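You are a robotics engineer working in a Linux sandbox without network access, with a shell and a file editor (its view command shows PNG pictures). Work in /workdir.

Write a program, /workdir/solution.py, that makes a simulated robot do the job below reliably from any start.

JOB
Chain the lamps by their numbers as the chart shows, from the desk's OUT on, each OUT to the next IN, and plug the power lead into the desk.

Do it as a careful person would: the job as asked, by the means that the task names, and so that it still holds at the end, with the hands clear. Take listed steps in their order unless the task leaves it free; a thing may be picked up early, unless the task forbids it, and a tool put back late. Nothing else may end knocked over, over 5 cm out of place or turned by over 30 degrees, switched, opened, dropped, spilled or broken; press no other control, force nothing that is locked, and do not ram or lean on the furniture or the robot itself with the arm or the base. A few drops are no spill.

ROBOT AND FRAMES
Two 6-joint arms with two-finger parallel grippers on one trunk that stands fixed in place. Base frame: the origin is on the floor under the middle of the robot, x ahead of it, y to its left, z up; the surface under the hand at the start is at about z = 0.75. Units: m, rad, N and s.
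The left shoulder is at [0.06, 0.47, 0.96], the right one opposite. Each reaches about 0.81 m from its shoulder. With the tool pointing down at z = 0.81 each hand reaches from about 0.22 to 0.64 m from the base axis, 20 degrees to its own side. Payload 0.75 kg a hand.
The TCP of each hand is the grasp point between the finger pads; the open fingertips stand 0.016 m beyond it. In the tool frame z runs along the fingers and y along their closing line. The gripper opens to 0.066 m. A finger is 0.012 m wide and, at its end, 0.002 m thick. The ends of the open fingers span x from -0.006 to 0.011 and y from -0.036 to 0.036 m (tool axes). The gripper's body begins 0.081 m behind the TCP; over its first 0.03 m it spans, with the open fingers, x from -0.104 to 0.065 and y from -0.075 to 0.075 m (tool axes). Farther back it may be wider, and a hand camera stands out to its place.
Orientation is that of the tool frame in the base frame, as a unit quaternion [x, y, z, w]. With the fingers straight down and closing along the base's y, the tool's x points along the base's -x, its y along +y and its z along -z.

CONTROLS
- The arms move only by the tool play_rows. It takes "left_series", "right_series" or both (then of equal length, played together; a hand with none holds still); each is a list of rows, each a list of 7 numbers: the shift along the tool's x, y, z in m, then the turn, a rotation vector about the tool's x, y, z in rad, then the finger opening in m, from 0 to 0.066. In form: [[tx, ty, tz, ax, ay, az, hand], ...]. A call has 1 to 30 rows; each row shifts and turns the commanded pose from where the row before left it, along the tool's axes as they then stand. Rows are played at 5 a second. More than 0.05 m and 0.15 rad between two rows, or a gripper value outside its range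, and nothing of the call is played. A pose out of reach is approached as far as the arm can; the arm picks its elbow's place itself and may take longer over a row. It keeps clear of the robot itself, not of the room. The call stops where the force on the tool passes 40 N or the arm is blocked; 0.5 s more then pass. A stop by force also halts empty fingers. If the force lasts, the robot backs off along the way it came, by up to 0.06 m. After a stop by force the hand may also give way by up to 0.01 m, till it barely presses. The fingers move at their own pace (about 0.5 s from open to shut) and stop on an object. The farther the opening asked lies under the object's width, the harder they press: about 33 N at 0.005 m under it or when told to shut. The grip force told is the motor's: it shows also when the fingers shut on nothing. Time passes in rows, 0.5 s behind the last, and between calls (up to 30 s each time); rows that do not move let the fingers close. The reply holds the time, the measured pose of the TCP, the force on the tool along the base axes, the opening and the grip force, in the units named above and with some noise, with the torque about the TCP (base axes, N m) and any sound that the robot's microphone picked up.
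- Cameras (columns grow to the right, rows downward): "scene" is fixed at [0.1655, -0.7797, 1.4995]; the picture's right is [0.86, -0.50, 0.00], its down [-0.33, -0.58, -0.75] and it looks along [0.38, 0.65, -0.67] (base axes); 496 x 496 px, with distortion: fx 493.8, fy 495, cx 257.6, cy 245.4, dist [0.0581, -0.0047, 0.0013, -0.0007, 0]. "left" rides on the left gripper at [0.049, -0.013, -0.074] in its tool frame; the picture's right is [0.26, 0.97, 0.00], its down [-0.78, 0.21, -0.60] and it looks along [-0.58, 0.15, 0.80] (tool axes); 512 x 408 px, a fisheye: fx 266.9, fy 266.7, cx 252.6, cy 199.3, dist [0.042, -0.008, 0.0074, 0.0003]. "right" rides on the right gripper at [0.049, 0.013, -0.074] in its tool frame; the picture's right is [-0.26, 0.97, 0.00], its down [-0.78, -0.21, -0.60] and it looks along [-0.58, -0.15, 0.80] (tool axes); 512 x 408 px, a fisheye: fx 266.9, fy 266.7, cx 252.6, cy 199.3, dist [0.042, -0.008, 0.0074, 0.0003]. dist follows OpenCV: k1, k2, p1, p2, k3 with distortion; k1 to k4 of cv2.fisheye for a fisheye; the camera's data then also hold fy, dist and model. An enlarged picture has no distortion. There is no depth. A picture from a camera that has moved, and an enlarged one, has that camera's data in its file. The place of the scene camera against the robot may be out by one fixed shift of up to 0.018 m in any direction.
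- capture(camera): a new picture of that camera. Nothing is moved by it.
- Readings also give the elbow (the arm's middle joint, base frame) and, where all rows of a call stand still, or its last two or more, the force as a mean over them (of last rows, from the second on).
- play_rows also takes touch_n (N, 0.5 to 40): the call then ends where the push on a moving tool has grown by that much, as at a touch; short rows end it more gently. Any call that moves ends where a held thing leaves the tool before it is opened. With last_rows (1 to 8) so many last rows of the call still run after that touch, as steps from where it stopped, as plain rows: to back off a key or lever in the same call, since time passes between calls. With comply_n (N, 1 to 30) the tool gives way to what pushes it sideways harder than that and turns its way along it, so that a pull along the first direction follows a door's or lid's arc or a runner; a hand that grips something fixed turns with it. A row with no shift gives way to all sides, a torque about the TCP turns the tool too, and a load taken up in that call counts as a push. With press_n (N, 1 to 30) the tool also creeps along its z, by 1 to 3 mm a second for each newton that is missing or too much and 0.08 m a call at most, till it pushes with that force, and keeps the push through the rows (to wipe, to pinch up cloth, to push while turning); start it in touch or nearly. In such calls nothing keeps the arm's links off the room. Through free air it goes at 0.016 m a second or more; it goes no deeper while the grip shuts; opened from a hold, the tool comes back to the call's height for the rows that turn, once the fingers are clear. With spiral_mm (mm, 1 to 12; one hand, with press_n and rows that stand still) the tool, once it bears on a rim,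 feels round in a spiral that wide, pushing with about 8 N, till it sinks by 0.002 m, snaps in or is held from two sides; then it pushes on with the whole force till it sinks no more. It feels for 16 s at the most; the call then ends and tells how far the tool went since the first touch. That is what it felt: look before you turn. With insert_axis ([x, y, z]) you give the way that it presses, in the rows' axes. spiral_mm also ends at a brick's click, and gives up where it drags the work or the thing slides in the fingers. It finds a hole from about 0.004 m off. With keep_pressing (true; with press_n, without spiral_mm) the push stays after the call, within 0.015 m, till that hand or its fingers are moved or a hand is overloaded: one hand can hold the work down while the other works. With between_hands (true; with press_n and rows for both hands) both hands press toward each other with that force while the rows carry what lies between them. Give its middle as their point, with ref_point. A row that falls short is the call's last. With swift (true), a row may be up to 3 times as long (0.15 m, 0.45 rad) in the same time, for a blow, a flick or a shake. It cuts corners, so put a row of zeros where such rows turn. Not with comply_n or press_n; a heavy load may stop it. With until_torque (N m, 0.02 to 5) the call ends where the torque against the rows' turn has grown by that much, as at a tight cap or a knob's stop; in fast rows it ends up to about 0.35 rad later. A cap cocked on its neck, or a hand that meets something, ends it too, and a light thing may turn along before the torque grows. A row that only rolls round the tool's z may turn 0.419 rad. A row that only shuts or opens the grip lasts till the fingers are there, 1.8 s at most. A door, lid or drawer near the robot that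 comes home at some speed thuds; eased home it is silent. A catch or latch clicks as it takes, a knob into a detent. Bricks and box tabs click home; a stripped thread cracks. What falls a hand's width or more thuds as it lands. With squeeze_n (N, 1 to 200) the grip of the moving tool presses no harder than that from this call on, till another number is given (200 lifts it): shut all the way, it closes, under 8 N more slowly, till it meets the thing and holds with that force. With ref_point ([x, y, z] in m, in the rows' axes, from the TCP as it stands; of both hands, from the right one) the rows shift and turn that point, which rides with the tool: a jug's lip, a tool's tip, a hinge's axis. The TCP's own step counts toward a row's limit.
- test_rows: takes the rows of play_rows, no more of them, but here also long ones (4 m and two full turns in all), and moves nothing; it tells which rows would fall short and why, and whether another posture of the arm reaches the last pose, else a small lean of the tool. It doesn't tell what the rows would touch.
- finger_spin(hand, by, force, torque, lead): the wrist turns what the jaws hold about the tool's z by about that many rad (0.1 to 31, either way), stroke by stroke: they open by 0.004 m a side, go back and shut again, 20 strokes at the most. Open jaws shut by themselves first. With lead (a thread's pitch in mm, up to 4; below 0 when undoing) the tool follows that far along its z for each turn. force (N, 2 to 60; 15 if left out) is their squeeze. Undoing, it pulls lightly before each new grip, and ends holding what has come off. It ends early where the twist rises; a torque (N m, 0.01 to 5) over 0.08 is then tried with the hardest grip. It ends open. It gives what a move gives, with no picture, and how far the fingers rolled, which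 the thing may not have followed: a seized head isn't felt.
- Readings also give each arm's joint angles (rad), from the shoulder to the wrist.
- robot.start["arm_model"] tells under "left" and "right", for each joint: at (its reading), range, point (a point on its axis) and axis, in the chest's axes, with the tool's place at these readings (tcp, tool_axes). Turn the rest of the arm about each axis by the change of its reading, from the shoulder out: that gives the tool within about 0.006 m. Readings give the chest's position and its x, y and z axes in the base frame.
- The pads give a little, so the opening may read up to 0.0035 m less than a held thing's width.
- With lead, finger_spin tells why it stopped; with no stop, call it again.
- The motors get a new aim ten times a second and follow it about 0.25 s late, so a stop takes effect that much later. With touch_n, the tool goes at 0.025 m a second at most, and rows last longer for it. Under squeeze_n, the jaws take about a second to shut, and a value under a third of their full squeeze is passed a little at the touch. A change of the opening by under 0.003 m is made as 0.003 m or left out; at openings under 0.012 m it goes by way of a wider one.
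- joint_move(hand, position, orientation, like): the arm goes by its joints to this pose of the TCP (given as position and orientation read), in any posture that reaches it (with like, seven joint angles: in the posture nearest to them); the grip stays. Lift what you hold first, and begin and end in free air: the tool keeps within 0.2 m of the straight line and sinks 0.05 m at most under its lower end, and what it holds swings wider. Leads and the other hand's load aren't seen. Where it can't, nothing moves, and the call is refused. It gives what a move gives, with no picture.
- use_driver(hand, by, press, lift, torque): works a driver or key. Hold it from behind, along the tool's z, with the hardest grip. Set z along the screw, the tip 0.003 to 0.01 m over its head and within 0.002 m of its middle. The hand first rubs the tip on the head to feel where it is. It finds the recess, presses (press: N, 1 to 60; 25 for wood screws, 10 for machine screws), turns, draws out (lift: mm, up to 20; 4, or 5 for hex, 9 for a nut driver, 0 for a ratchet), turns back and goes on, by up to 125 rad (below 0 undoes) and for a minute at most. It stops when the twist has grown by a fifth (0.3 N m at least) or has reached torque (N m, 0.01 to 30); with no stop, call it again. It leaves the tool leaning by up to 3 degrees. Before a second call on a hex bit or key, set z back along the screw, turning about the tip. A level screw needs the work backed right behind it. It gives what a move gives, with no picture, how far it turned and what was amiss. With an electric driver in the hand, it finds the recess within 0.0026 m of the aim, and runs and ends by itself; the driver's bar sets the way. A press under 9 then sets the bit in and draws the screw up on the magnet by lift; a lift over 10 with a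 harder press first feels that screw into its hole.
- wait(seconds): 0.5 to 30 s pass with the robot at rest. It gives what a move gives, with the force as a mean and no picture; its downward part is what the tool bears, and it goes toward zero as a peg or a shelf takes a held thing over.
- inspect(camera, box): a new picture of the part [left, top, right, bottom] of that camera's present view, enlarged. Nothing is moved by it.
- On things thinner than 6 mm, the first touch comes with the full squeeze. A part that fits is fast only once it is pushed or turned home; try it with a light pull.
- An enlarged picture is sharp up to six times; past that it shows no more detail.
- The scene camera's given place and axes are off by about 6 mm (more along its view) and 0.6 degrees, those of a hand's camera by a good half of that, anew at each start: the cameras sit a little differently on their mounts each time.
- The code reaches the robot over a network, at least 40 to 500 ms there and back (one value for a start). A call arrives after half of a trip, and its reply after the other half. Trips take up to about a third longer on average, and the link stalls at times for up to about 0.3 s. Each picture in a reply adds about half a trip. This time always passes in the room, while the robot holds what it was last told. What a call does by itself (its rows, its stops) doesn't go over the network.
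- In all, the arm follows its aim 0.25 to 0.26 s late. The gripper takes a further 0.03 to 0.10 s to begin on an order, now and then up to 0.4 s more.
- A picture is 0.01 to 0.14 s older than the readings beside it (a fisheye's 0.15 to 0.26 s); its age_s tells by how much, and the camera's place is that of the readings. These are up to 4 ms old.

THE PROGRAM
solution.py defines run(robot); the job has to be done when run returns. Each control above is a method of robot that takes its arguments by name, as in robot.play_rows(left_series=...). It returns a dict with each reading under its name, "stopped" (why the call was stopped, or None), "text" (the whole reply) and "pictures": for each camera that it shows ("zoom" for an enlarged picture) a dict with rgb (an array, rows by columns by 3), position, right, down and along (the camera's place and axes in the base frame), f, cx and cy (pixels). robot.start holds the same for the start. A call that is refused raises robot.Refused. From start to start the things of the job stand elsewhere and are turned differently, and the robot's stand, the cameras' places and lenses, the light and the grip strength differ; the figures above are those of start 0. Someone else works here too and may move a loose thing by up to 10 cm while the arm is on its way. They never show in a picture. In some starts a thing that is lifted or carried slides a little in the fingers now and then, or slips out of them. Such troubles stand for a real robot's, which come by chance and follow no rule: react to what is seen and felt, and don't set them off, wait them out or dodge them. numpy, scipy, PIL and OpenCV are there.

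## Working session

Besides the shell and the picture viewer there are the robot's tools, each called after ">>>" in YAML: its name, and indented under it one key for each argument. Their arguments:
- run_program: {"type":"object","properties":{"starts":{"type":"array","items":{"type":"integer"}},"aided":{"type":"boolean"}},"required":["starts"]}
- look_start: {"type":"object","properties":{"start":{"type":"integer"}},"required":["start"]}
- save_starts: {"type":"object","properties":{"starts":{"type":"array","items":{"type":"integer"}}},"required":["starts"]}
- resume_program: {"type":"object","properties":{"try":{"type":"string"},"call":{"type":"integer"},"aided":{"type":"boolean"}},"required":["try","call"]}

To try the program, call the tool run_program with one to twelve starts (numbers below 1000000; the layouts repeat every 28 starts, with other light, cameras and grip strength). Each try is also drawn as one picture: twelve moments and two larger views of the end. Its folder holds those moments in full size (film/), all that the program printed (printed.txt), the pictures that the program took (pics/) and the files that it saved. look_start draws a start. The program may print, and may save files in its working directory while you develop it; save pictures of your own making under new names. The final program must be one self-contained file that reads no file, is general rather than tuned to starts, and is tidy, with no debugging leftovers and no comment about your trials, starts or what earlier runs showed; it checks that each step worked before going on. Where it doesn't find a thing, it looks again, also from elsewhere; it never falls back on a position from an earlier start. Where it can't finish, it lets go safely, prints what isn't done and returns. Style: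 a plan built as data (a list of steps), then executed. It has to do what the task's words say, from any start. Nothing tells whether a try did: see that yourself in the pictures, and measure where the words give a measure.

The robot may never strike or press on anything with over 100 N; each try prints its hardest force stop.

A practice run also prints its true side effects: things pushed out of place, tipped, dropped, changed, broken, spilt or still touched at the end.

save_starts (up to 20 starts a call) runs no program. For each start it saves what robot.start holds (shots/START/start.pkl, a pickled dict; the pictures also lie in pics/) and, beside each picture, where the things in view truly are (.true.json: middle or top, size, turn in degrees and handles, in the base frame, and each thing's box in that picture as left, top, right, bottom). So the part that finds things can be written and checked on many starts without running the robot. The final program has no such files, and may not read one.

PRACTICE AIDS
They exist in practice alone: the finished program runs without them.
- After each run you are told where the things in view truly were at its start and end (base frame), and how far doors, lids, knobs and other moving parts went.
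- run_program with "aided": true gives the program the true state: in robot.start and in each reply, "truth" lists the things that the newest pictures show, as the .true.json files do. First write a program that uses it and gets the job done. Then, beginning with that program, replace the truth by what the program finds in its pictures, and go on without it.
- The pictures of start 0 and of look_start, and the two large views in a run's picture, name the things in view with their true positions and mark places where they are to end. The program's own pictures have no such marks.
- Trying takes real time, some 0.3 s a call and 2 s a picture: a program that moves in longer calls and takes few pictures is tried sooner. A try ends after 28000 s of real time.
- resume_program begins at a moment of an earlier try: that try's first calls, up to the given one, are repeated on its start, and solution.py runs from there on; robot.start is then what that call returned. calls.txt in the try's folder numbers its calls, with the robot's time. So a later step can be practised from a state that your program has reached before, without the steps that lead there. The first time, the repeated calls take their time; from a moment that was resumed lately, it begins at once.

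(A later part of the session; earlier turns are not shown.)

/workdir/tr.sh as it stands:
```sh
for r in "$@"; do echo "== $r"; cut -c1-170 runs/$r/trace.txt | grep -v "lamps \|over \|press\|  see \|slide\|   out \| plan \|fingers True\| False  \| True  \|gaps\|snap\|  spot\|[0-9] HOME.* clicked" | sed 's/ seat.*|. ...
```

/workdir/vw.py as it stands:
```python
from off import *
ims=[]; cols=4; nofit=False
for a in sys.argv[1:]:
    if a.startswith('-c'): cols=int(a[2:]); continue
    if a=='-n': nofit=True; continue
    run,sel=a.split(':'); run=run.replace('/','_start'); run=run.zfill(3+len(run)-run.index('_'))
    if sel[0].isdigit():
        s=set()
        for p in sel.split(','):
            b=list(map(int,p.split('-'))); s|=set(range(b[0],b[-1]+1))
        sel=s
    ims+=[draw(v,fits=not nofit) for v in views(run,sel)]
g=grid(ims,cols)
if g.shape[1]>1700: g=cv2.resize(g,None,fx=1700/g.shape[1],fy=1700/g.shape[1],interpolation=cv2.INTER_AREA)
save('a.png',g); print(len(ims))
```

View /workdir/v/a.png

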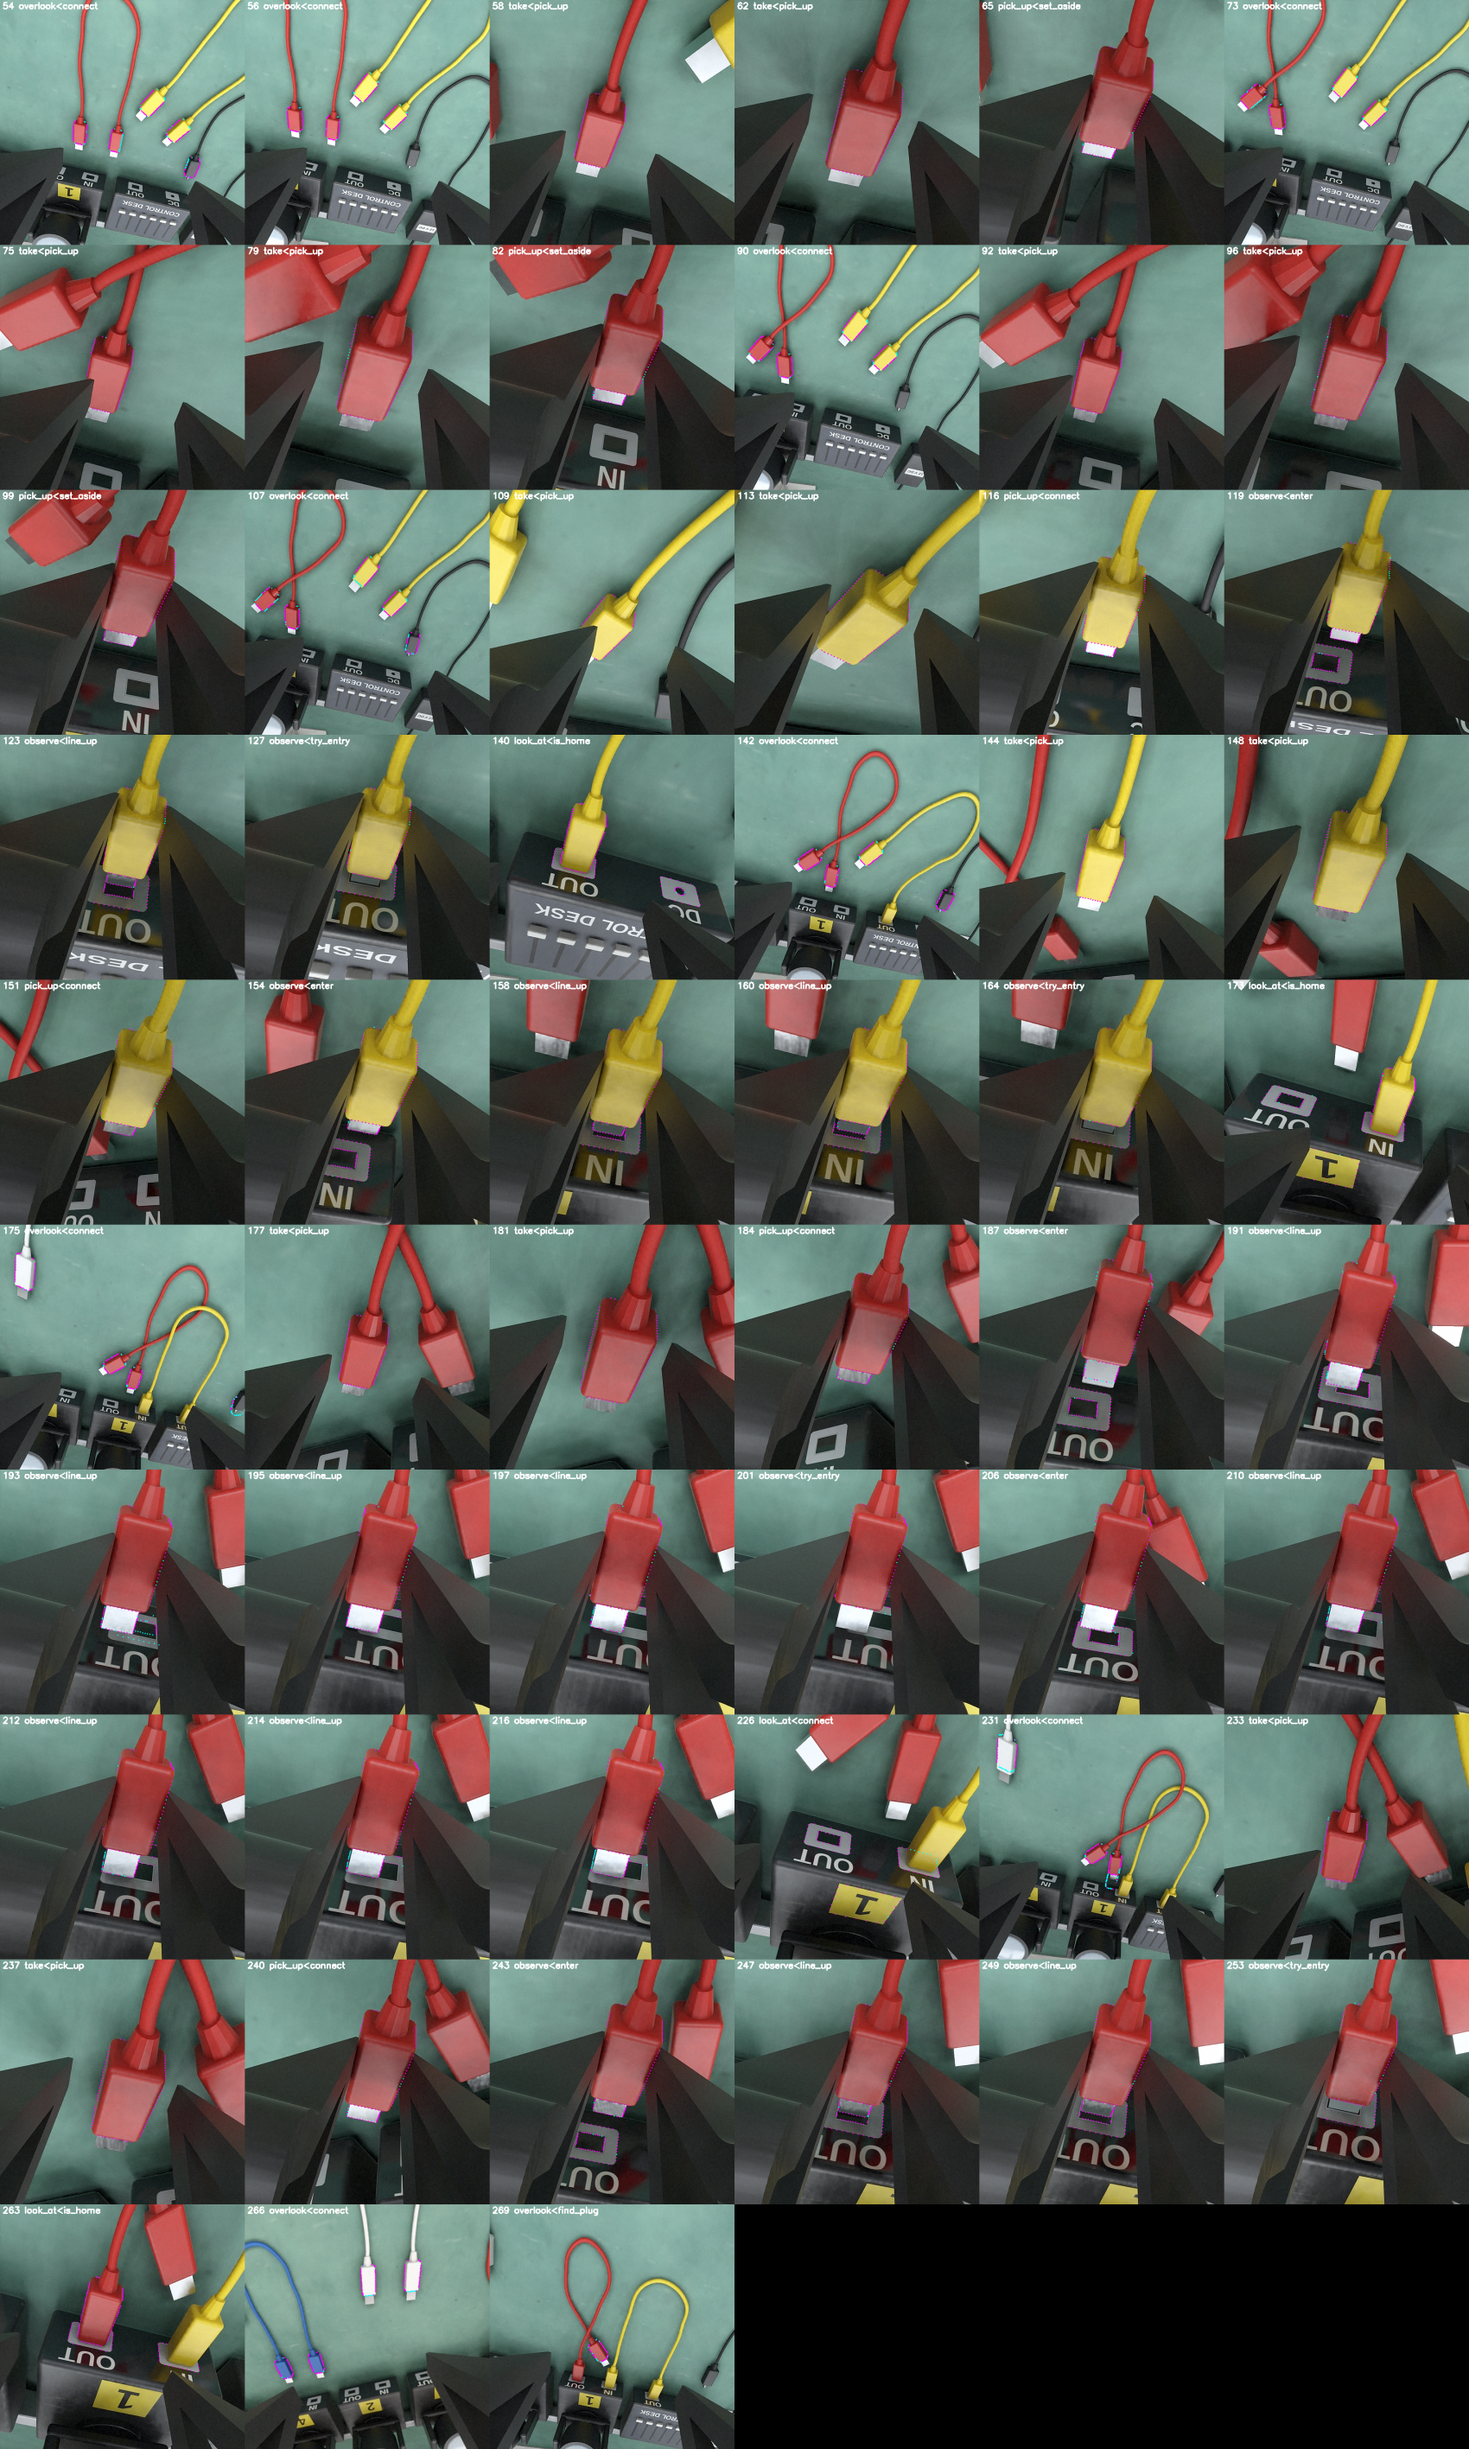

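```bash
cd /workdir && sh tr.sh 022_start2 022_start24 022_start25 022_start3 022_start1
```

```text
== 022_start2
 81 83 SLID 566.9 224.9 750.0 | 0.0 0.0 -2.9 True
 94 95 pick left tilt 18 skew 0 along -17 yel(495,172,-25,1.00) gap 16.7
 133 129 pick left tilt 18 skew 0 along -17 yel(475,111,-39,1.00) gap 15.9
 193 186 SLID 555.4 84.5 750.0 | 0.0 0.0 -1.8 True
 196 192 IN THE WAY lamp 1's OUT whi(471,-81,28,0.81) of lamp 2's OUT by 48
 205 200 pick right tilt 18 skew 0 along -17 whi(454,-83,28,0.89) gap 15.9
 211 208 put down 503.4 -172.4 h-12.2
 225 223 pick left tilt 35 skew 0 along -17 red(495,41,-25,0.78) gap 15.9
 235 236 put down 522.7 27.5 758.4 | 0.0 0.0 -24.2
 237 237 >>> lamp 1's OUT: the socket isn't seen past the plug
 253 252 pick left tilt 35 skew 0 along -17 red(495,37,-27,0.96) gap 15.9
 308 305 pick right tilt 30 skew 22 along -17 red(484,-1,0,0.64) gap 15.9
 343 339 pick right tilt 18 skew 0 along -17 whi(493,-166,-6,0.95) gap 15.9
 379 376 SLID 557.1 -37.6 750.0 | 0.0 0.0 -1.8 True
 390 389 slid search, q was 0.00 -0.1 -0.0 3.3 | -0.0 -6.0 -0.0
 390 389 pick right tilt 35 skew 0 along -17 SNUG whi(438,-28,56,0.89) gap 15.7
 414 412 !! stopped in row 2 (right hand): the force on the tool passed its limit at 40 N (the readings are from after the stop); the commanded pose is now the measu
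 423 418 follow failed white 569.8 -18.4 773.6 | 0.0 0.0 -2.6 q 0.32 c 0.12
 427 427 !! None None ['left hand out of reach, approached as far as the arm can: row 2 (row 2: joint 2 at its end (1 is at the shoulder); short by 0.004 m and 0.0 r
 427 427 NOT HOME lamp 3's IN NO CLICK unit 549.7 -28.8 750.0 | 0.0 0.0 -1.1
 427 427 >>> lamp 3's IN: the left arm didn't arrive (out of reach)
 435 437 follow failed white 559.4 -7.5 773.6 | 0.0 0.0 -1.6 q 0.21 c 0.05
 441 447 !! None None ['left hand out of reach, approached as far as the arm can: row 2 (row 2: joint 2 at its end (1 is at the shoulder); short by 0.003 m and 0.0 r
 441 447 NOT HOME lamp 3's IN NO CLICK unit 550.7 -28.2 750.0 | 0.0 0.0 -1.3
 441 447 >>> lamp 3's IN: the left arm didn't arrive (out of reach)
 449 457 follow failed white 561.5 -2.4 773.6 | 0.0 0.0 -1.5 q 0.00 c 0.00
 480 490 SLID 559.6 -44.4 750.0 | 0.0 0.0 -3.6 True
 493 503 pick right tilt 30 skew 0 along -17 blu(450,-111,22,0.84) gap 15.9
 523 532 pick right tilt 18 skew 0 along -17 blu(447,-239,-61,1.00) gap 15.9
 538 546 !! stopped in row 2 (right hand): the force on the tool passed its limit at 40 N (the readings are from after the stop); the commanded pose is now the measu
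 539 548 !! stopped in row 9 (right hand): the force on the tool passed its limit at 40 N (the readings are from after the stop); the commanded pose is now the measu
 548 559 !! stopped in row 1 (right hand): the force on the tool passed its limit at 40 N (the readings are from after the stop); the commanded pose is now the measu
 555 569 put down 444.1 -256.1 760.9 | 0.0 0.0 -61.0
 557 572 >>> lamp 4's IN: the right arm didn't arrive (stopped in row 1 (right hand): the force on the tool passed its limit at 40 N (the readings are from after the st
 571 586 pick right tilt 18 skew 0 along -17 blu(458,-250,-54,1.00) gap 15.9
 605 617 pick right tilt 18 skew 0 along -17 ora(477,-321,8,1.00) gap 15.9
 640 648 pick right tilt 18 skew 0 along -17 ora(493,-390,-19,1.00) gap 15.9
 676 675 follow failed red 559.4 -149.3 773.6 | 0.0 0.0 -2.4 q 0.00 c 0.00
 683 684 follow failed yellow 567.2 106.0 773.6 | 0.0 0.0 -2.2 q 0.25 c 0.00
 698 697 pick left tilt 18 skew 0 along -17 bla(510,266,-1,0.97) gap 15.9
== 022_start24
 95 96 pick left tilt 18 skew 0 along -17 yel(457,238,-14,0.99) gap 16.0
 130 128 pick left tilt 18 skew 0 along -17 yel(454,182,-14,1.00) gap 16.0
 172 164 pick left tilt 18 skew 0 along -17 red(352,133,19,0.99) gap 16.0
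 217 207 IN THE WAY lamp 2's IN whi(419,-38,34,0.88) of lamp 2's OUT by 24
 226 216 pick right tilt 18 skew 0 along -17 whi(409,-38,35,0.91) gap 16.0
 232 223 put down 410.2 -59.8 h27.3
 237 230 STAGING red(397,39,-51,0.84) for [509.3 -77. ]
 246 240 pick left tilt 18 skew 0 along -17 red(399,45,-51,1.00) gap 16.0
 252 248 put down 328.2 -74.0 h-87.7
 264 264 pick right tilt 22 skew 0 along -17 red(315,-84,-90,1.00) gap 16.0
 300 301 pick right tilt 18 skew 0 along -17 whi(408,-60,28,0.90) gap 16.0
 332 335 pick left tilt 26 skew -22 along -17 SNUG whi(406,11,33,0.86) gap 16.0
 369 372 pick right tilt 35 skew 0 along -17 blu(440,-175,-2,0.92) gap 16.0
 405 409 pick right tilt 18 skew 0 along -17 blu(435,-231,-57,1.00) gap 16.0
 438 442 pick right tilt 18 skew -22 along -17 ora(345,-290,12,1.00) gap 16.0
 452 454 !! stopped in row 1 (right hand): the force on the tool passed its limit at 46 N (the readings are from after the stop); the commanded pose is now the measu
 459 463 put down 343.5 -292.2 758.8 | 0.0 0.0 30.2
 461 465 >>> lamp 4's OUT: the right arm didn't arrive (stopped in row 1 (right hand): the force on the tool passed its limit at 46 N (the readings are from after the s
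 477 480 pick right tilt 18 skew -22 along -17 ora(349,-296,8,1.00) gap 16.0
 511 511 pick right tilt 18 skew 0 along -17 ora(400,-364,-46,1.00) gap 16.0
 567 567 pick left tilt 18 skew 0 along -17 bla(449,326,-2,1.00) gap 16.0
== 022_start25
 63 77 pick left tilt 18 skew 0 along -17 yel(443,50,-11,1.00) gap 16.0
 94 112 pick left tilt 35 skew 0 along -17 yel(438,-9,-29,1.00) gap 16.0
 121 145 IN THE WAY lamp 1's OUT whi(422,-242,32,0.88) of lamp 2's OUT by 16
 130 156 pick right tilt 8 skew 0 along -17 whi(423,-243,31,0.91) gap 16.0
 136 163 put down 444.4 -266.0 h19.5
 147 176 pick right tilt 30 skew 0 along -17 red(423,-62,9,1.00) gap 16.0
 185 220 pick right tilt 18 skew 0 along -17 red(436,-125,-25,1.00) gap 16.0
 217 256 pick right tilt 18 skew 0 along -17 whi(443,-266,20,1.00) gap 16.0
 254 296 pick right tilt 18 skew 0 along -17 whi(393,-194,31,1.00) gap 16.0
 288 336 pick right tilt 18 skew 0 along -17 blu(429,-312,-33,0.99) gap 16.0
 312 364 !! stopped in row 3 (right hand): the force on the tool passed its limit at 40 N (the readings are from after the stop); the commanded pose is now the measu
 344 400 pick right tilt 18 skew 0 along -17 blu(401,-357,-60,0.93) gap 16.0
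 380 440 pick right tilt 18 skew 0 along -17 ora(412,-449,-16,1.00) gap 16.0
 417 481 pick right tilt 18 skew 0 along -17 ora(398,-514,-48,1.00) gap 16.0
 479 549 pick left tilt 18 skew 0 along -17 bla(446,174,-1,0.97) gap 16.0
== 022_start3
 77 82 pick left tilt 35 skew 0 along -17 yel(486,61,10,1.00) gap 15.9
 108 116 pick right tilt 35 skew 0 along -17 yel(488,8,0,1.00) gap 15.9
 140 148 pick right tilt 30 skew 0 along -17 red(434,-90,22,1.00) gap 15.9
 171 179 pick right tilt 18 skew 0 along -17 red(471,-161,10,1.00) gap 15.9
 197 202 IN THE WAY lamp 2's OUT blu(487,-315,-20,0.86) of lamp 3's OUT by 13
 206 211 pick right tilt 18 skew 0 along -17 blu(490,-313,-20,0.94) gap 15.9
 212 218 put down 488.2 -303.9 h-15.9
 216 222 STAGING whi(353,-234,-153,1.00) for [ 554.3 -329.1]
 225 232 slid search, q was 0.00 -0.1 0.0 -1.8 | -0.0 6.0 -0.0
 225 232 TIPLESS
 225 232 pick right tilt 18 skew 180 along -17 whi(358,-234,-153,0.55) gap 15.9 the white plug isn't seen in the fingers
 225 232 >>> lamp 2's OUT: the white plug isn't seen in the fingers
 241 252 slid search, q was 0.00 -3.0 -0.0 0.0 | 0.0 0.0 0.0
 241 252 TIPLESS
 243 254 slid search, q was 0.00 1.5 0.0 -1.5 | 0.0 0.0 0.0
 243 254 TIPLESS
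 243 254 pick right tilt 18 skew -22 along -17 whi(402,-211,174,0.59) gap 16.2 COVERED
 244 257 !! None None ['right hand out of reach, approached as far as the arm can: row 7 (row 7: joint 6 at its end (1 is at the shoulder); short by 0.014 m and 0.12
 244 257 put down 366.7 -311.3 h-138.7
 244 257 >>> lamp 2's OUT: the right arm didn't arrive (out of reach)
 260 279 pick right tilt 18 skew 0 along -10 SNUG whi(428,-257,3,0.91) gap 15.9
 296 314 pick right tilt 18 skew 0 along -17 SNUG whi(397,-131,83,0.89) gap 15.9
 329 348 pick right tilt 18 skew 0 along -17 SNUG blu(492,-300,-15,0.96) gap 15.9
 360 379 pick right tilt 18 skew 0 along -17 blu(476,-365,-44,0.89) gap 15.9
 397 413 pick right tilt 18 skew 0 along -17 ora(482,-504,-12,1.00) gap 15.9
 443 452 SLID 557.8 -571.4 750.0 | 0.0 0.0 1.4 True
 454 464 pick right tilt 18 skew 0 along -17 ora(471,-565,-39,1.00) gap 15.9
 516 520 pick left tilt 18 skew 0 along -17 bla(464,158,2,1.00) gap 15.9
== 022_start1
 67 87 SLID 549.6 197.5 750.0 | 0.0 0.0 -0.1 True
 78 100 pick left tilt 18 skew 0 along -17 yel(422,206,17,1.00) gap 15.9
 122 152 pick left tilt 30 skew 0 along -17 yel(489,128,3,1.00) gap 15.9
 145 181 IN THE WAY lamp 1's OUT whi(460,-139,16,0.88) of lamp 2's OUT by 28
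 154 192 pick right tilt 18 skew 0 along -17 whi(462,-137,15,0.92) gap 15.9
 160 201 put down 450.5 -162.0 h6.2
 172 217 pick left tilt 35 skew 0 along -17 red(490,29,-8,1.00) gap 15.9
 213 266 pick right tilt 22 skew 0 along -17 red(488,-24,0,1.00) gap 15.9
 235 293 IN THE WAY lamp 2's OUT blu(460,-251,9,0.99) of lamp 4's IN by 5
 244 304 pick right tilt 18 skew 0 along -17 blu(463,-249,9,1.00) gap 16.1
 250 312 put down 460.7 -263.1 h4.0
 263 328 pick right tilt 18 skew 0 along -17 whi(451,-159,7,0.97) gap 15.9
 294 367 slid search, q was 0.00 -1.6 0.0 1.8 | -0.0 -6.0 -0.0
 294 367 TIPLESS
 296 369 slid search, q was 0.00 -1.6 0.0 -0.3 | 0.0 6.0 0.0
 296 369 pick right tilt 35 skew 22 along -17 whi(443,-73,75,0.89) gap 16.1 the white plug isn't seen in the fingers
 296 369 >>> lamp 3's IN: the white plug isn't seen in the fingers
 310 390 slid search, q was 0.00 1.5 0.0 0.0 | 0.0 0.0 0.0
 310 390 pick right tilt 35 skew 22 along -17 SNUG whi(430,-93,82,0.86) gap 16.1
 348 435 pick right tilt 22 skew 0 along -17 SNUG blu(459,-185,13,0.92) gap 15.9
 379 474 pick right tilt 18 skew 0 along -17 blu(470,-264,-38,1.00) gap 16.1
 417 516 pick right tilt 18 skew 0 along -17 ora(433,-348,-8,1.00) gap 15.9
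 497 600 pick right tilt 18 skew 0 along -17 ora(449,-442,-46,1.00) gap 16.1
 557 666 pick left tilt 18 skew 0 along -17 bla(488,214,-1,0.97) gap 15.9
```

```bash
cd /workdir && awk '$1>=213 && $1<=238 || $1>=385 && $1<=460 || $1>=520 && $1<=560' runs/022_start2/trace.txt | grep -v "over " | cut -c1-190; python3 vw.py 22/2:218-237 22/2:381-452 22/2:516-557 -c7
```

```text
 225   223 pick left tilt 35 skew 0 along -17  red(495,41,-25,0.78) gap 15.9 seat    7.5    1.2   -1.8 |   0.5   5.0   1.1
 228   227   see False kin [-30.5  -0.9  -3.2] vis [-30.4  -0.8  -3.4] seat   -0.1   -0.0    0.0 |   0.4   0.4   0.2 q 0.86
 235   236 put down  522.7   27.5  758.4 |   0.0   0.0 -24.2
 237   237 >>> lamp 1's OUT: the socket isn't seen past the plug
 390   389    slid search, q was 0.00   -0.1   -0.0    3.3 |  -0.0  -6.0  -0.0
 390   389 pick right tilt 35 skew 0 along -17 SNUG whi(438,-28,56,0.89) gap 15.7 seat    3.2   -0.1   -5.7 |   1.9   0.4  -0.1
 393   394   see True kin [-29.4  -1.   -1.3] vis [-29.4  -0.3   0.8] seat   -0.7    0.1    0.9 |  -0.4  -1.7   0.7 q 0.86
 397   397   see True kin [-6.1  0.6  0.8] vis [-4.2  2.7  1.4] seat   -0.2    0.0    0.1 |  -0.2  -0.4  -0.0 q 0.93
 399   398   see True kin [-5.3 -1.9 -5.6] vis [-4.6 -1.6 -5.9] seat    0.0   -0.0   -0.0 |   0.1   0.2  -0.0 q 0.85
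 401   399   see True kin [-3.7 -2.1 -3.7] vis [-5.3 -2.3 -4.5] seat    0.0    0.0   -0.0 |   0.0  -0.0   0.0 q 0.96
 403   400   see False kin [-2.3  3.6  9.3] vis [-2.6  4.   8.9] seat   -0.1    0.0   -0.0 |  -0.1   0.0   0.0 q 0.96
 406   404   press 5 [ 0.7 -0.3 -1.2] F [-2.3  6.2 -0.4] lag [ 21.5 -19.1   3.4] 
 407   404   see True kin [ 0.7 -0.3 -1.2] vis [ 3.8 -0.5 -0.6] seat    0.3    0.0    0.9 |  -0.1  -2.0  -0.0 q 0.91
 408   406   press 8 [ 6.6 -1.6  1. ] F [-17.3 -12.3  -0.4] lag [ 31.5 -29.1   3.2] 
 409   407   press 10 [ 6.9 -1.8  0.8] F [-19.7 -11.5   2.1] lag [ 41.3 -37.7   6.3] 
 410   408   press 12 [ 7.2 -1.9  0.6] F [-17.3  -4.2   3. ] lag [ 48.7 -45.8   7.6] 
 411   409   press 14 [ 7.6 -1.9  1.1] F [-27.9 -15.8   1.9] lag [ 51.7 -47.6   9.1] 
 412   409   press 16 [ 8.1 -2.   1.1] F [-28.4 -16.9   1.1] lag [ 53.5 -47.7  12.1] 
 413   410   press 19 [ 9.1 -1.   1.8] F [-12.    7.6   3.3] lag [ 53.4 -45.4  15.4] 
 414   412    !! stopped in row 2 (right hand): the force on the tool passed its limit at 40 N (the readings are from after the stop); the commanded pose is now the measured one None []
 414   412   press 22 [8.5 0.1 2.4] F [5.5 6.3 0. ] lag [ 56.1 -43.2  19.5] 
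 419   416    out 6.3   -7.3   -0.5    0.8 |   0.2   1.1   3.7
 421   416    out 6.4   -7.9   -0.4    1.9 |   1.4   1.8   4.2
 423   418    follow failed white  569.8  -18.4  773.6 |   0.0   0.0  -2.6 q 0.32 c 0.12
 427   427    !! None None ['left hand out of reach, approached as far as the arm can: row 2 (row 2: joint 2 at its end (1 is at the shoulder); short by 0.004 m and 0.0 rad)']
 427   427 NOT HOME lamp 3's IN NO CLICK unit  549.7  -28.8  750.0 |   0.0   0.0  -1.1
 427   427 >>> lamp 3's IN: the left arm didn't arrive (out of reach)
 433   436    out 6.3   -7.2   -0.6    0.7 |   0.3   1.0   3.6
 435   437    follow failed white  559.4   -7.5  773.6 |   0.0   0.0  -1.6 q 0.21 c 0.05
 437   438    out 6.3   -9.1   -0.2    6.6 |  -2.1  -4.7   2.3
 441   447    !! None None ['left hand out of reach, approached as far as the arm can: row 2 (row 2: joint 2 at its end (1 is at the shoulder); short by 0.003 m and 0.0 rad)']
 441   447 NOT HOME lamp 3's IN NO CLICK unit  550.7  -28.2  750.0 |   0.0   0.0  -1.3
 441   447 >>> lamp 3's IN: the left arm didn't arrive (out of reach)
 447   456    out 6.3   -7.5   -0.5    1.0 |  -0.2   1.5   3.6
 449   457    follow failed white  561.5   -2.4  773.6 |   0.0   0.0  -1.5 q 0.00 c 0.00
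 451   459    out 6.4   -8.7   -0.3    6.6 |  -1.6  -5.5   3.1
 459   465   see False kin [ 1.7 -3.8 -5.6] vis [ 3.2 -4.4 -3.9] seat    1.4   -0.4    2.2 |  -0.9  -1.0  -0.2 q 1.00
 460   469   press 12 [ 5.7 -6.  -4. ] F [-25.6 -14.2   2.8] lag [ 46.  -43.4   3.7] 
 523   532 pick right tilt 18 skew 0 along -17  blu(447,-239,-61,1.00) gap 15.9 seat   -0.3   -0.4    1.3 |   0.3  -4.3   0.2
 526   537   see True kin [-30.9   0.1   0.2] vis [-32.4  -4.9   8. ] seat   -2.4   -0.4    1.5 |  -2.3 -15.8  -2.8 q 0.85
 530   541   see True kin [-5.   4.4  4.9] vis [-5.8  8.2  5. ] seat    0.3   -0.0    0.2 |  -1.2  -4.2   0.7 q 0.76
 532   542   see False kin [-3.  10.2  9.8] vis [-2.9 10.2 10.3] seat    0.0    0.0    0.4 |  -0.1  -1.5   0.1 q 0.85
 534   543   see False kin [-1.6  9.9 12.2] vis [-1.7 10.  11.9] seat   -0.0    0.0    0.0 |   0.0  -0.0   0.1 q 0.83
 536   544   see False kin [-1.5  9.9 12. ] vis [-1.3 10.2 11.8] seat   -0.0   -0.0    0.0 |   0.0   0.0  -0.0 q 0.85
 538   546    !! stopped in row 2 (right hand): the force on the tool passed its limit at 40 N (the readings are from after the stop); the commanded pose is now the measured one None []
 539   548    !! stopped in row 9 (right hand): the force on the tool passed its limit at 40 N (the readings are from after the stop); the commanded pose is now the measured one None []
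 539   548   press 5 [-1.7 10.2 13.3] F [-2.3 -1.1  4.4] lag [  8.6 -37.4 -33.1] 
 540   548   see False kin [-1.7 10.2 13.3] vis [-1.8 10.7 13. ] seat   -0.3    0.2    0.2 |   0.9   1.2   0.2 q 0.90
 541   551   press 8 [-1.5 10.1 11.9] F [-17.8   1.2  19. ] lag [ 10.4 -32.6 -17.7] 
 542   551   press 10 [-1.4 10.  11.8] F [-26.9  -0.2  20.1] lag [ 13.6 -36.7 -17.5] 
 543   553   press -3 [-4.1  8.3 11.2] F [ 4.9  3.4 10.5] lag [ -9.1  -7.7 -12.4] 
 545   555   see True kin [-19.5   0.4   6.5] vis [-15.4   1.5   9.6] seat   -0.0    0.0    0.0 |  -0.5  -0.3   0.2 q 0.85
 548   559    !! stopped in row 1 (right hand): the force on the tool passed its limit at 40 N (the readings are from after the stop); the commanded pose is now the measured one None []
 555   569 put down  444.1 -256.1  760.9 |   0.0   0.0 -61.0
 557   572 >>> lamp 4's IN: the right arm didn't arrive (stopped in row 1 (right hand): the force on the tool passed its limit at 40 N (the readings are from after the stop); the commanded p
37
```

View /workdir/v/a.png

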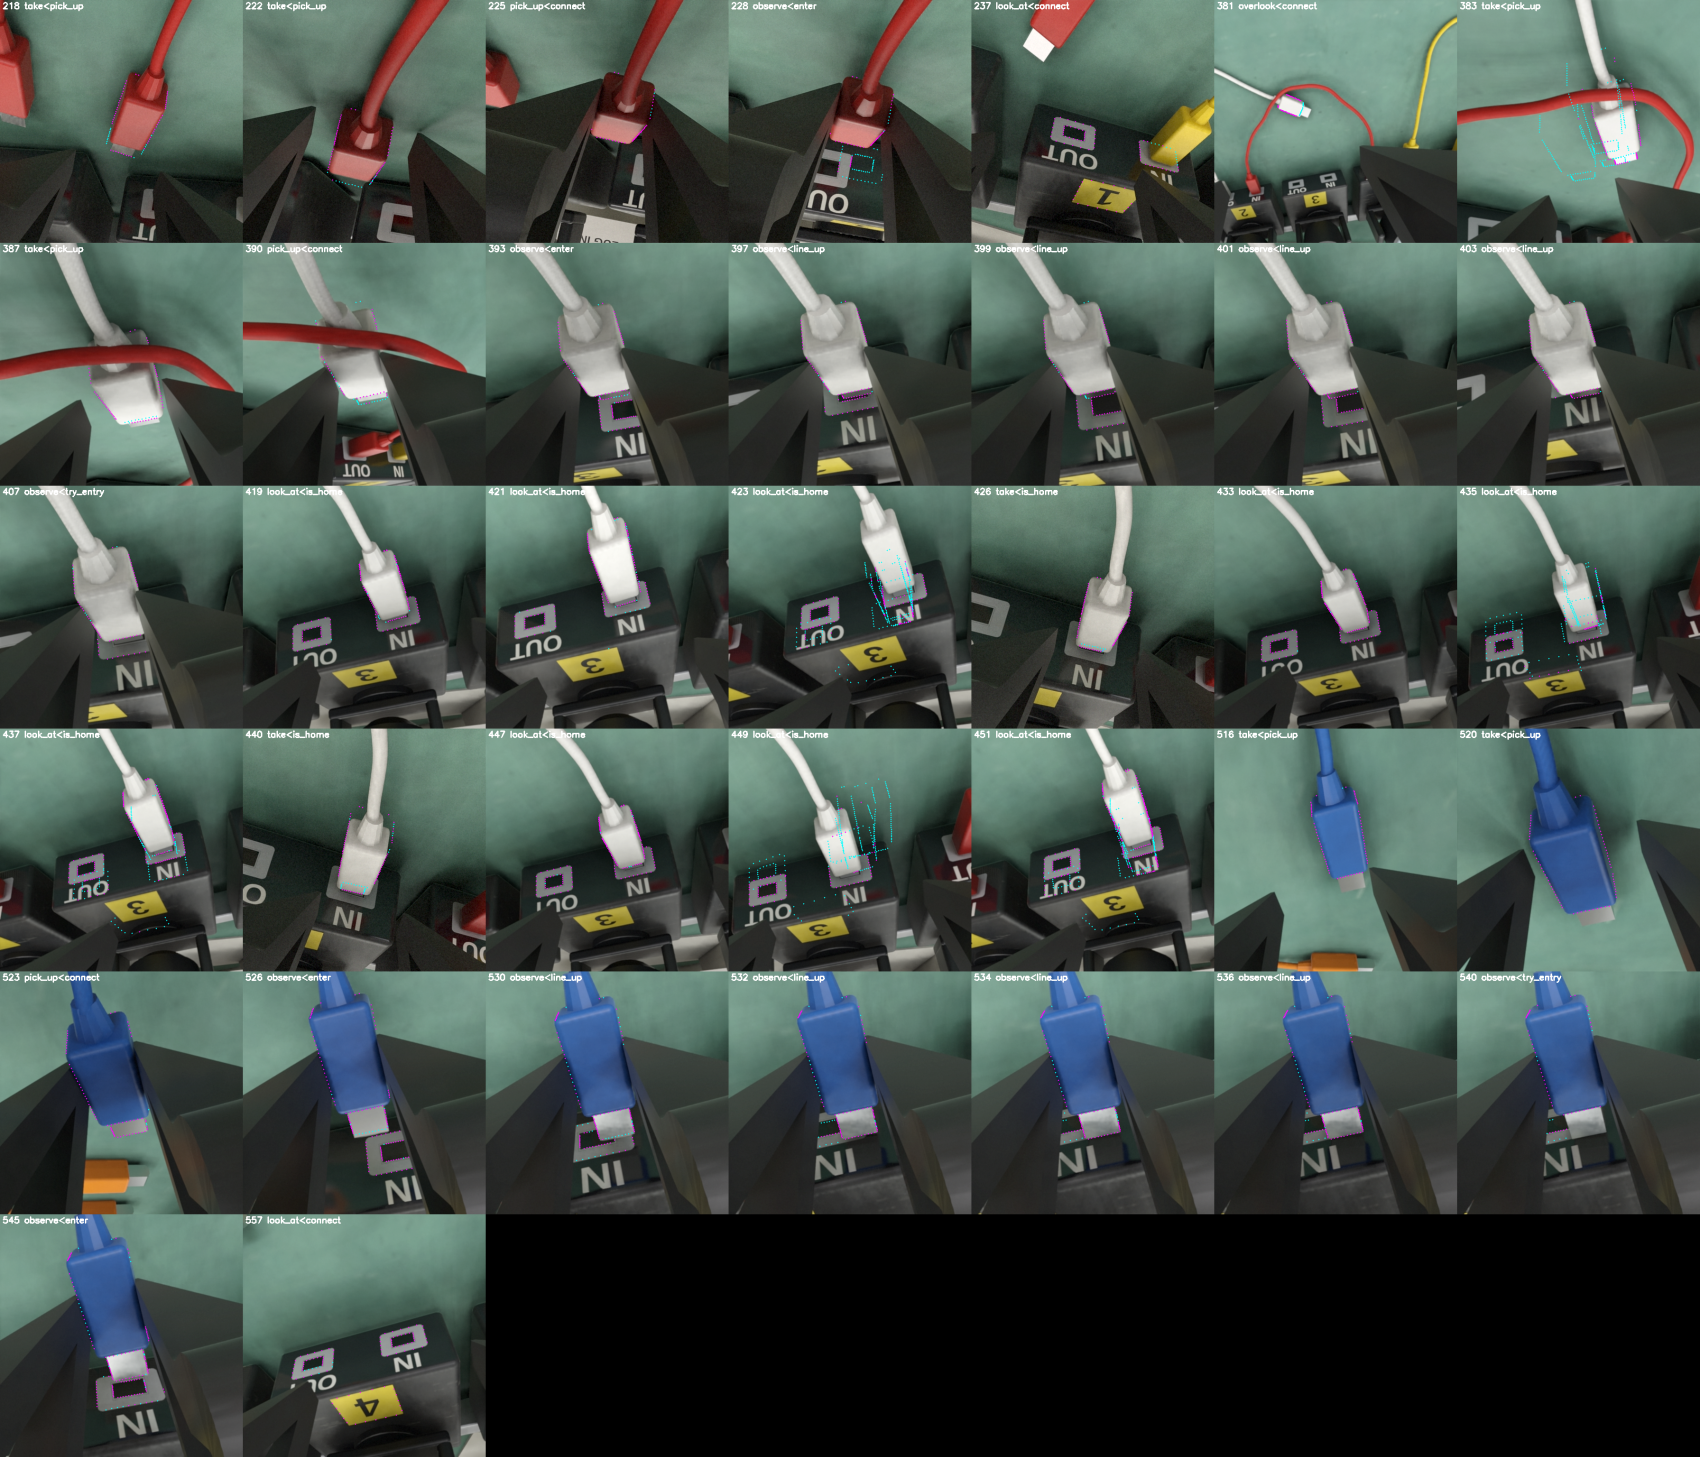

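```bash
cd /workdir && awk '$1>=436 && $1<=462' runs/022_start24/trace.txt | grep -v "over " | cut -c1-190; awk '$1>=140 && $1<=345' runs/022_start25/trace.txt | grep -v "over " | cut -c1-190; python3 vw.py 22/24:429-461 22/25:136-345 -c8 -n
```

```text
 438   442 pick right tilt 18 skew -22 along -17  ora(345,-290,12,1.00) gap 16.0 seat    0.0    0.2    4.1 |   1.0  -2.3   2.1
 441   446   see True kin [-32.5   1.6  -0.7] vis [-34.6   0.3   3.8] seat   -1.4   -0.5    2.4 |  -2.2 -12.1  -2.9 q 0.86
 445   449   see True kin [-5.8  3.5  2. ] vis [-5.3  5.6  4.6] seat    0.1    0.1    0.5 |   0.4  -4.1   0.7 q 0.90
 447   450   see True kin [-1.9  7.2  9.5] vis [-3.8  7.5  9.6] seat    0.0    0.0   -0.1 |   0.2  -0.2   0.1 q 0.88
 449   452   see True kin [-3.5  7.1  9.6] vis [-2.2  7.9  9.6] seat   -0.0    0.0    0.0 |   0.0  -0.1   0.0 q 0.91
 451   453   see True kin [-2.2  7.6  9.5] vis [-1.9  7.3  9.2] seat   -0.0   -0.0    0.0 |  -0.1   0.0  -0.0 q 0.91
 452   454    !! stopped in row 1 (right hand): the force on the tool passed its limit at 46 N (the readings are from after the stop); the commanded pose is now the measured one None []
 459   463 put down  343.5 -292.2  758.8 |   0.0   0.0  30.2
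 461   465 >>> lamp 4's OUT: the right arm didn't arrive (stopped in row 1 (right hand): the force on the tool passed its limit at 46 N (the readings are from after the stop); the commanded 
 147   176 pick right tilt 30 skew 0 along -17  red(423,-62,9,1.00) gap 16.0 seat    1.3   -0.2    0.2 |   0.8  -0.7   0.3
 150   180   see True kin [-28.7  -0.8  -2.9] vis [-30.7  -1.   -3.4] seat    0.4   -0.1   -0.2 |  -0.0  -0.1   0.1 q 0.92
 154   184   see True kin [-6.   1.  -0.6] vis [-7.8  1.5  0. ] seat   -1.4    0.3    0.6 |   0.0   0.1  -0.1 q 0.92
 156   186   see True kin [-4.8 -0.9  0.4] vis [-5.6 -0.5  1. ] seat   -0.2    0.0    0.1 |  -0.1  -0.0  -0.0 q 0.92
 158   188   see True kin [-5.  -0.6  1.1] vis [-5.6 -0.3  1.7] seat    0.0   -0.0   -0.0 |   0.0   0.0   0.0 q 0.94
 160   189   see True kin [-4.2 -0.9 -3.1] vis [-2.2 -1.4 -4.2] seat    0.1   -0.1   -0.1 |   0.1   0.1  -0.1 q 0.84
 163   194   press 5 [ 2.1  0.  -0.1] F [-14.5 -11.9   3.5] lag [ 19.1 -13.    4.1] 
 164   194   see True kin [ 2.1  0.  -0.1] vis [1.5 0.5 0.5] seat   -0.1    0.1    0.4 |  -0.1  -0.5   0.1 q 0.83
 165   196   press 8 [4.9 0.5 0.4] F [-18.7 -12.    3.1] lag [ 28.6 -22.    6.1] 
 166   197   press 10 [6.3 0.3 0.4] F [-23.5 -14.2   5.4] lag [ 37.5 -28.4   7.2] 
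 167   198    !! None snap []
 167   198   press 12 [10.2  0.1  0.3] F [-19.2  -5.8   4.2] lag [ 41.8 -34.7   8.8] 
 172   204    out 0.4   -1.6    0.4    1.8 |   2.0   2.2   0.2
 172   204 HOME lamp 1's OUT clicked unit  504.9   -4.6  750.0 |   0.0   0.0  -0.9
 185   220 pick right tilt 18 skew 0 along -17  red(436,-125,-25,1.00) gap 16.0 seat    1.3   -0.2   -0.3 |   0.3  -0.8   0.2
 188   224   see True kin [-29.6   1.5  -1.9] vis [-31.2   1.   -2.3] seat    0.3   -0.1   -0.2 |  -0.1  -0.2  -0.1 q 0.97
 192   228   see True kin [-5.3  0.3  0.4] vis [-5.8  0.5  0.6] seat   -0.5    0.1    0.4 |   0.6   0.2  -0.1 q 0.96
 195   231   press 5 [ 1.6 -0.4  0.2] F [-10.1  -3.7   2.2] lag [ 9.4 -8.4  2.4] 
 196   231   see True kin [ 1.6 -0.4  0.2] vis [0.9 0.2 0.8] seat   -0.5    0.1    0.4 |  -0.2  -0.3   0.2 q 0.96
 197   233   press 8 [3.4 0.2 0.9] F [-11.   -2.3   0.3] lag [ 13.2 -13.1   4.5] 
 198   234   press 10 [ 4.8 -0.1  0.7] F [-14.8  -3.1   0.3] lag [ 17.4 -15.5   6.1] 
 199   235   press 12 [6.3 0.3 0.5] F [-19.   -3.7   1.5] lag [ 20.4 -19.3   7.4] 
 200   236   press 14 [7.  0.2 0.5] F [-19.1  -1.6   3.5] lag [ 24.3 -22.2   8.6] 
 201   237    !! None snap []
 201   237   press 16 [10.2 -0.5  0.8] F [-16.3  -0.5  -1. ] lag [ 24.8 -24.4   9.5] 
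 206   242    out 0.8   -1.8    0.3    1.3 |   1.7   2.8  -0.4
 206   242 HOME lamp 2's IN clicked unit  501.0 -261.4  750.0 |   0.0   0.0  -0.7
 217   256 pick right tilt 18 skew 0 along -17  whi(443,-266,20,1.00) gap 16.0 seat    0.2   -0.1    0.4 |  -0.3  -0.8   0.1
 220   260   see True kin [-30.6   0.8  -2.5] vis [-30.7   1.2  -2.8] seat    0.1   -0.0   -0.1 |  -0.0  -0.1  -0.0 q 0.97
 224   264   see True kin [-4.9  1.4  0.7] vis [-4.7  1.3  0.7] seat   -0.2    0.0    0.1 |  -0.1   0.0  -0.0 q 0.92
 226   265   see True kin [-4.   0.9  0.7] vis [-4.5  0.4  0.6] seat   -0.1   -0.1    0.1 |  -0.2  -0.0  -0.3 q 0.97
 229   269   press 5 [1.5 0.1 0.9] F [-14.1  -4.3   3.7] lag [ 8.1 -7.6  1.4] 
 230   269   see True kin [1.5 0.1 0.9] vis [1.9 0.5 0.6] seat    0.0    0.2   -0.0 |   0.1  -0.0   0.4 q 0.94
 231   271   press 8 [ 4.6 -0.2  1. ] F [-14.6  -3.    2.6] lag [10.7 -9.9  4. ] 
 232   272   press 10 [ 5.5 -0.3  1. ] F [-17.5  -2.5   3.1] lag [ 14.9 -12.5   5.5] 
 233   273   press 12 [ 6.1 -0.3  0.7] F [-18.9  -1.2   3.9] lag [ 17.6 -14.9   7.2] 
 234   274   press 14 [ 6.7 -0.3  0.9] F [-23.1  -3.2   3.8] lag [ 20.1 -17.    8.1] 
 235   275   press 16 [ 9.  -0.3  1. ] F [-16.9  -0.2   0.1] lag [ 21.  -19.3   9.9] 
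 236   276    !! None snap []
 236   276   press 19 [10.7 -0.6  0.9] F [-21.4   0.5   0.3] lag [ 25.  -22.6  11.9] 
 241   281    out 0.2   -1.1   -0.0    1.1 |   0.9   2.4  -0.1
 241   281 HOME lamp 2's OUT clicked unit  502.0 -261.6  750.0 |   0.0   0.0  -0.8
 254   296 pick right tilt 18 skew 0 along -17  whi(393,-194,31,1.00) gap 16.0 seat    1.4    0.4    0.8 |  -0.6   0.6   1.4
 257   301   see True kin [-28.5  -0.4  -3.3] vis [-30.2  -1.4  -3.7] seat    0.3   -0.1   -0.2 |   0.2  -0.1  -0.1 q 0.99
 261   305   see True kin [-6.   0.7 -0.5] vis [-5.6  0.2 -0.7] seat   -0.1   -0.0    0.1 |   0.1   0.1  -0.1 q 0.94
 264   309   press 5 [ 1.9 -0.3  0.4] F [-11.7  -7.1   2.7] lag [ 12.8 -10.9   3. ] 
 265   309   see True kin [ 1.9 -0.3  0.4] vis [1.2 0.1 0.5] seat   -0.2    0.0    0.1 |  -0.0  -0.0  -0.1 q 0.96
 266   310   press 8 [ 3.7 -0.   0.5] F [-12.7  -4.4   0.2] lag [ 20.2 -18.4   5.3] 
 267   312   press 10 [ 5.6 -0.1  0.4] F [-17.4  -7.4   1.2] lag [ 26.3 -23.4   6.6] 
 268   313   press 12 [ 6.7 -0.5  0.6] F [-19.3  -7.    1.4] lag [ 32.3 -28.3   7.6] 
 269   314   press 14 [ 7.2 -0.7  0.6] F [-21.2  -5.5   0.7] lag [ 38.1 -33.7   9.1] 
 270   315    !! None snap []
 270   315   press 16 [10.7 -0.9  0.7] F [-18.5  -2.8  -1.8] lag [ 40.2 -38.6  10.4] 
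 275   321    out 0.8   -1.4   -0.2    0.7 |  -0.1   1.8   0.4
 275   321 HOME lamp 3's IN clicked unit  503.2 -133.4  750.0 |   0.0   0.0  -0.7
 288   336 pick right tilt 18 skew 0 along -17  blu(429,-312,-33,0.99) gap 16.0 seat    2.1   -0.3    0.6 |  -0.1  -1.4   0.3
 291   341   see True kin [-30.   -0.7  -2.1] vis [-29.9  -0.4  -2.1] seat   -0.1   -0.0    0.1 |  -0.0   0.0  -0.2 q 1.00
 295   345   see True kin [-6.4  0.4  0. ] vis [-7.   0.2  0.2] seat   -0.6    0.2    0.4 |   0.6  -0.1  -0.1 q 0.94
 298   348   press 5 [ 1.5 -0.5  0.2] F [-12.   -5.4   1.2] lag [11.3 -9.6  2.4] 
 299   348   see True kin [ 1.5 -0.5  0.2] vis [1.  0.2 0.7] seat   -0.3    0.1    0.4 |   0.0  -0.4   0.2 q 0.96
 300   350   press 8 [ 3.6 -0.1  0.9] F [-12.7  -3.5   0.2] lag [ 16.7 -15.6   4.4] 
 301   351   press 10 [ 5.1 -0.   0.9] F [-17.5  -4.3   1.8] lag [ 22.  -20.    5.8] 
 302   352   press 12 [ 5.5 -0.   0.9] F [-21.8  -6.8   2.4] lag [ 27.2 -24.2   7.1] 
 303   354   press 14 [ 5.9 -0.3  0.7] F [-21.4  -5.2   2.6] lag [ 31.4 -28.4   8.6] 
 304   355   press 16 [ 6.5 -0.4  0.7] F [-22.7  -3.    1.4] lag [ 35.4 -32.7   9.7] 
 305   356   press 19 [ 6.5 -0.5  0.8] F [-25.8  -3.1   1.7] lag [ 41.9 -39.2  11.6] 
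 306   357   press 22 [ 6.9 -0.6  0.8] F [-29.7  -4.5   1.7] lag [ 47.6 -45.8  13.6] 
 307   358   press 22 [ 9.5 -0.1 -0.5] F [-19.7   6.9   8.5] lag [ 45.  -46.8  14.9] WIGGLE [0. 0. 4.]
 308   359   press 22 [ 9.9 -1.5  0.2] F [-32.2  -6.    5.2] lag [ 48.1 -44.8  13. ] WIGGLE [ 0.  0. -4.]
 309   360   press 22 [12.8 -0.3 -0.5] F [-20.7   7.1   9.3] lag [ 43.9 -47.   14.1] WIGGLE [ 0. -4.  0.]
 310   361   press 25 [12.9 -0.3 -0.5] F [-33.9  -8.    0.4] lag [ 50.1 -44.2  17.3] 
 311   362   press 25 [18.1  1.5 -2.6] F [-16.1   8.5   0.7] lag [ 44.3 -46.5  19.4] WIGGLE [0. 0. 7.]
 312   364    !! stopped in row 3 (right hand): the force on the tool passed its limit at 40 N (the readings are from after the stop); the commanded pose is now the measured one None []
 312   364   press 25 [18.4 -0.7 -2.3] F [3.1 3.3 4.1] lag [ 52.9 -47.3  16.2] WIGGLE [ 0.  0. -7.]
 317   369    out 2.4   -3.4   -0.0    1.1 |   1.8   3.7   1.3
 319   371    out 2.7   -3.6   -0.1    1.4 |   1.1   3.5   0.6
 321   372    out 2.4   -3.4   -0.4    1.2 |  -2.7   3.3   0.7
 329   380   see False kin [8.9 1.4 1.9] vis [ 9.2  0.5 -0. ] seat    0.5   -0.5   -1.3 |  -0.1   2.0  -1.3 q 0.93
 330   383    !! None snap []
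 330   383   press 12 [12.2 -0.2  0. ] F [-14.1   2.4   7.8] lag [ 25.9 -20.8   4.3] 
 333   387 HOME lamp 3's OUT clicked unit  502.6 -134.0  750.0 |   0.0   0.0  -0.8
 344   400 pick right tilt 18 skew 0 along -17  blu(401,-357,-60,0.93) gap 16.0 seat    2.4    0.3   -0.5 |   0.0  -1.4   1.9
66
```

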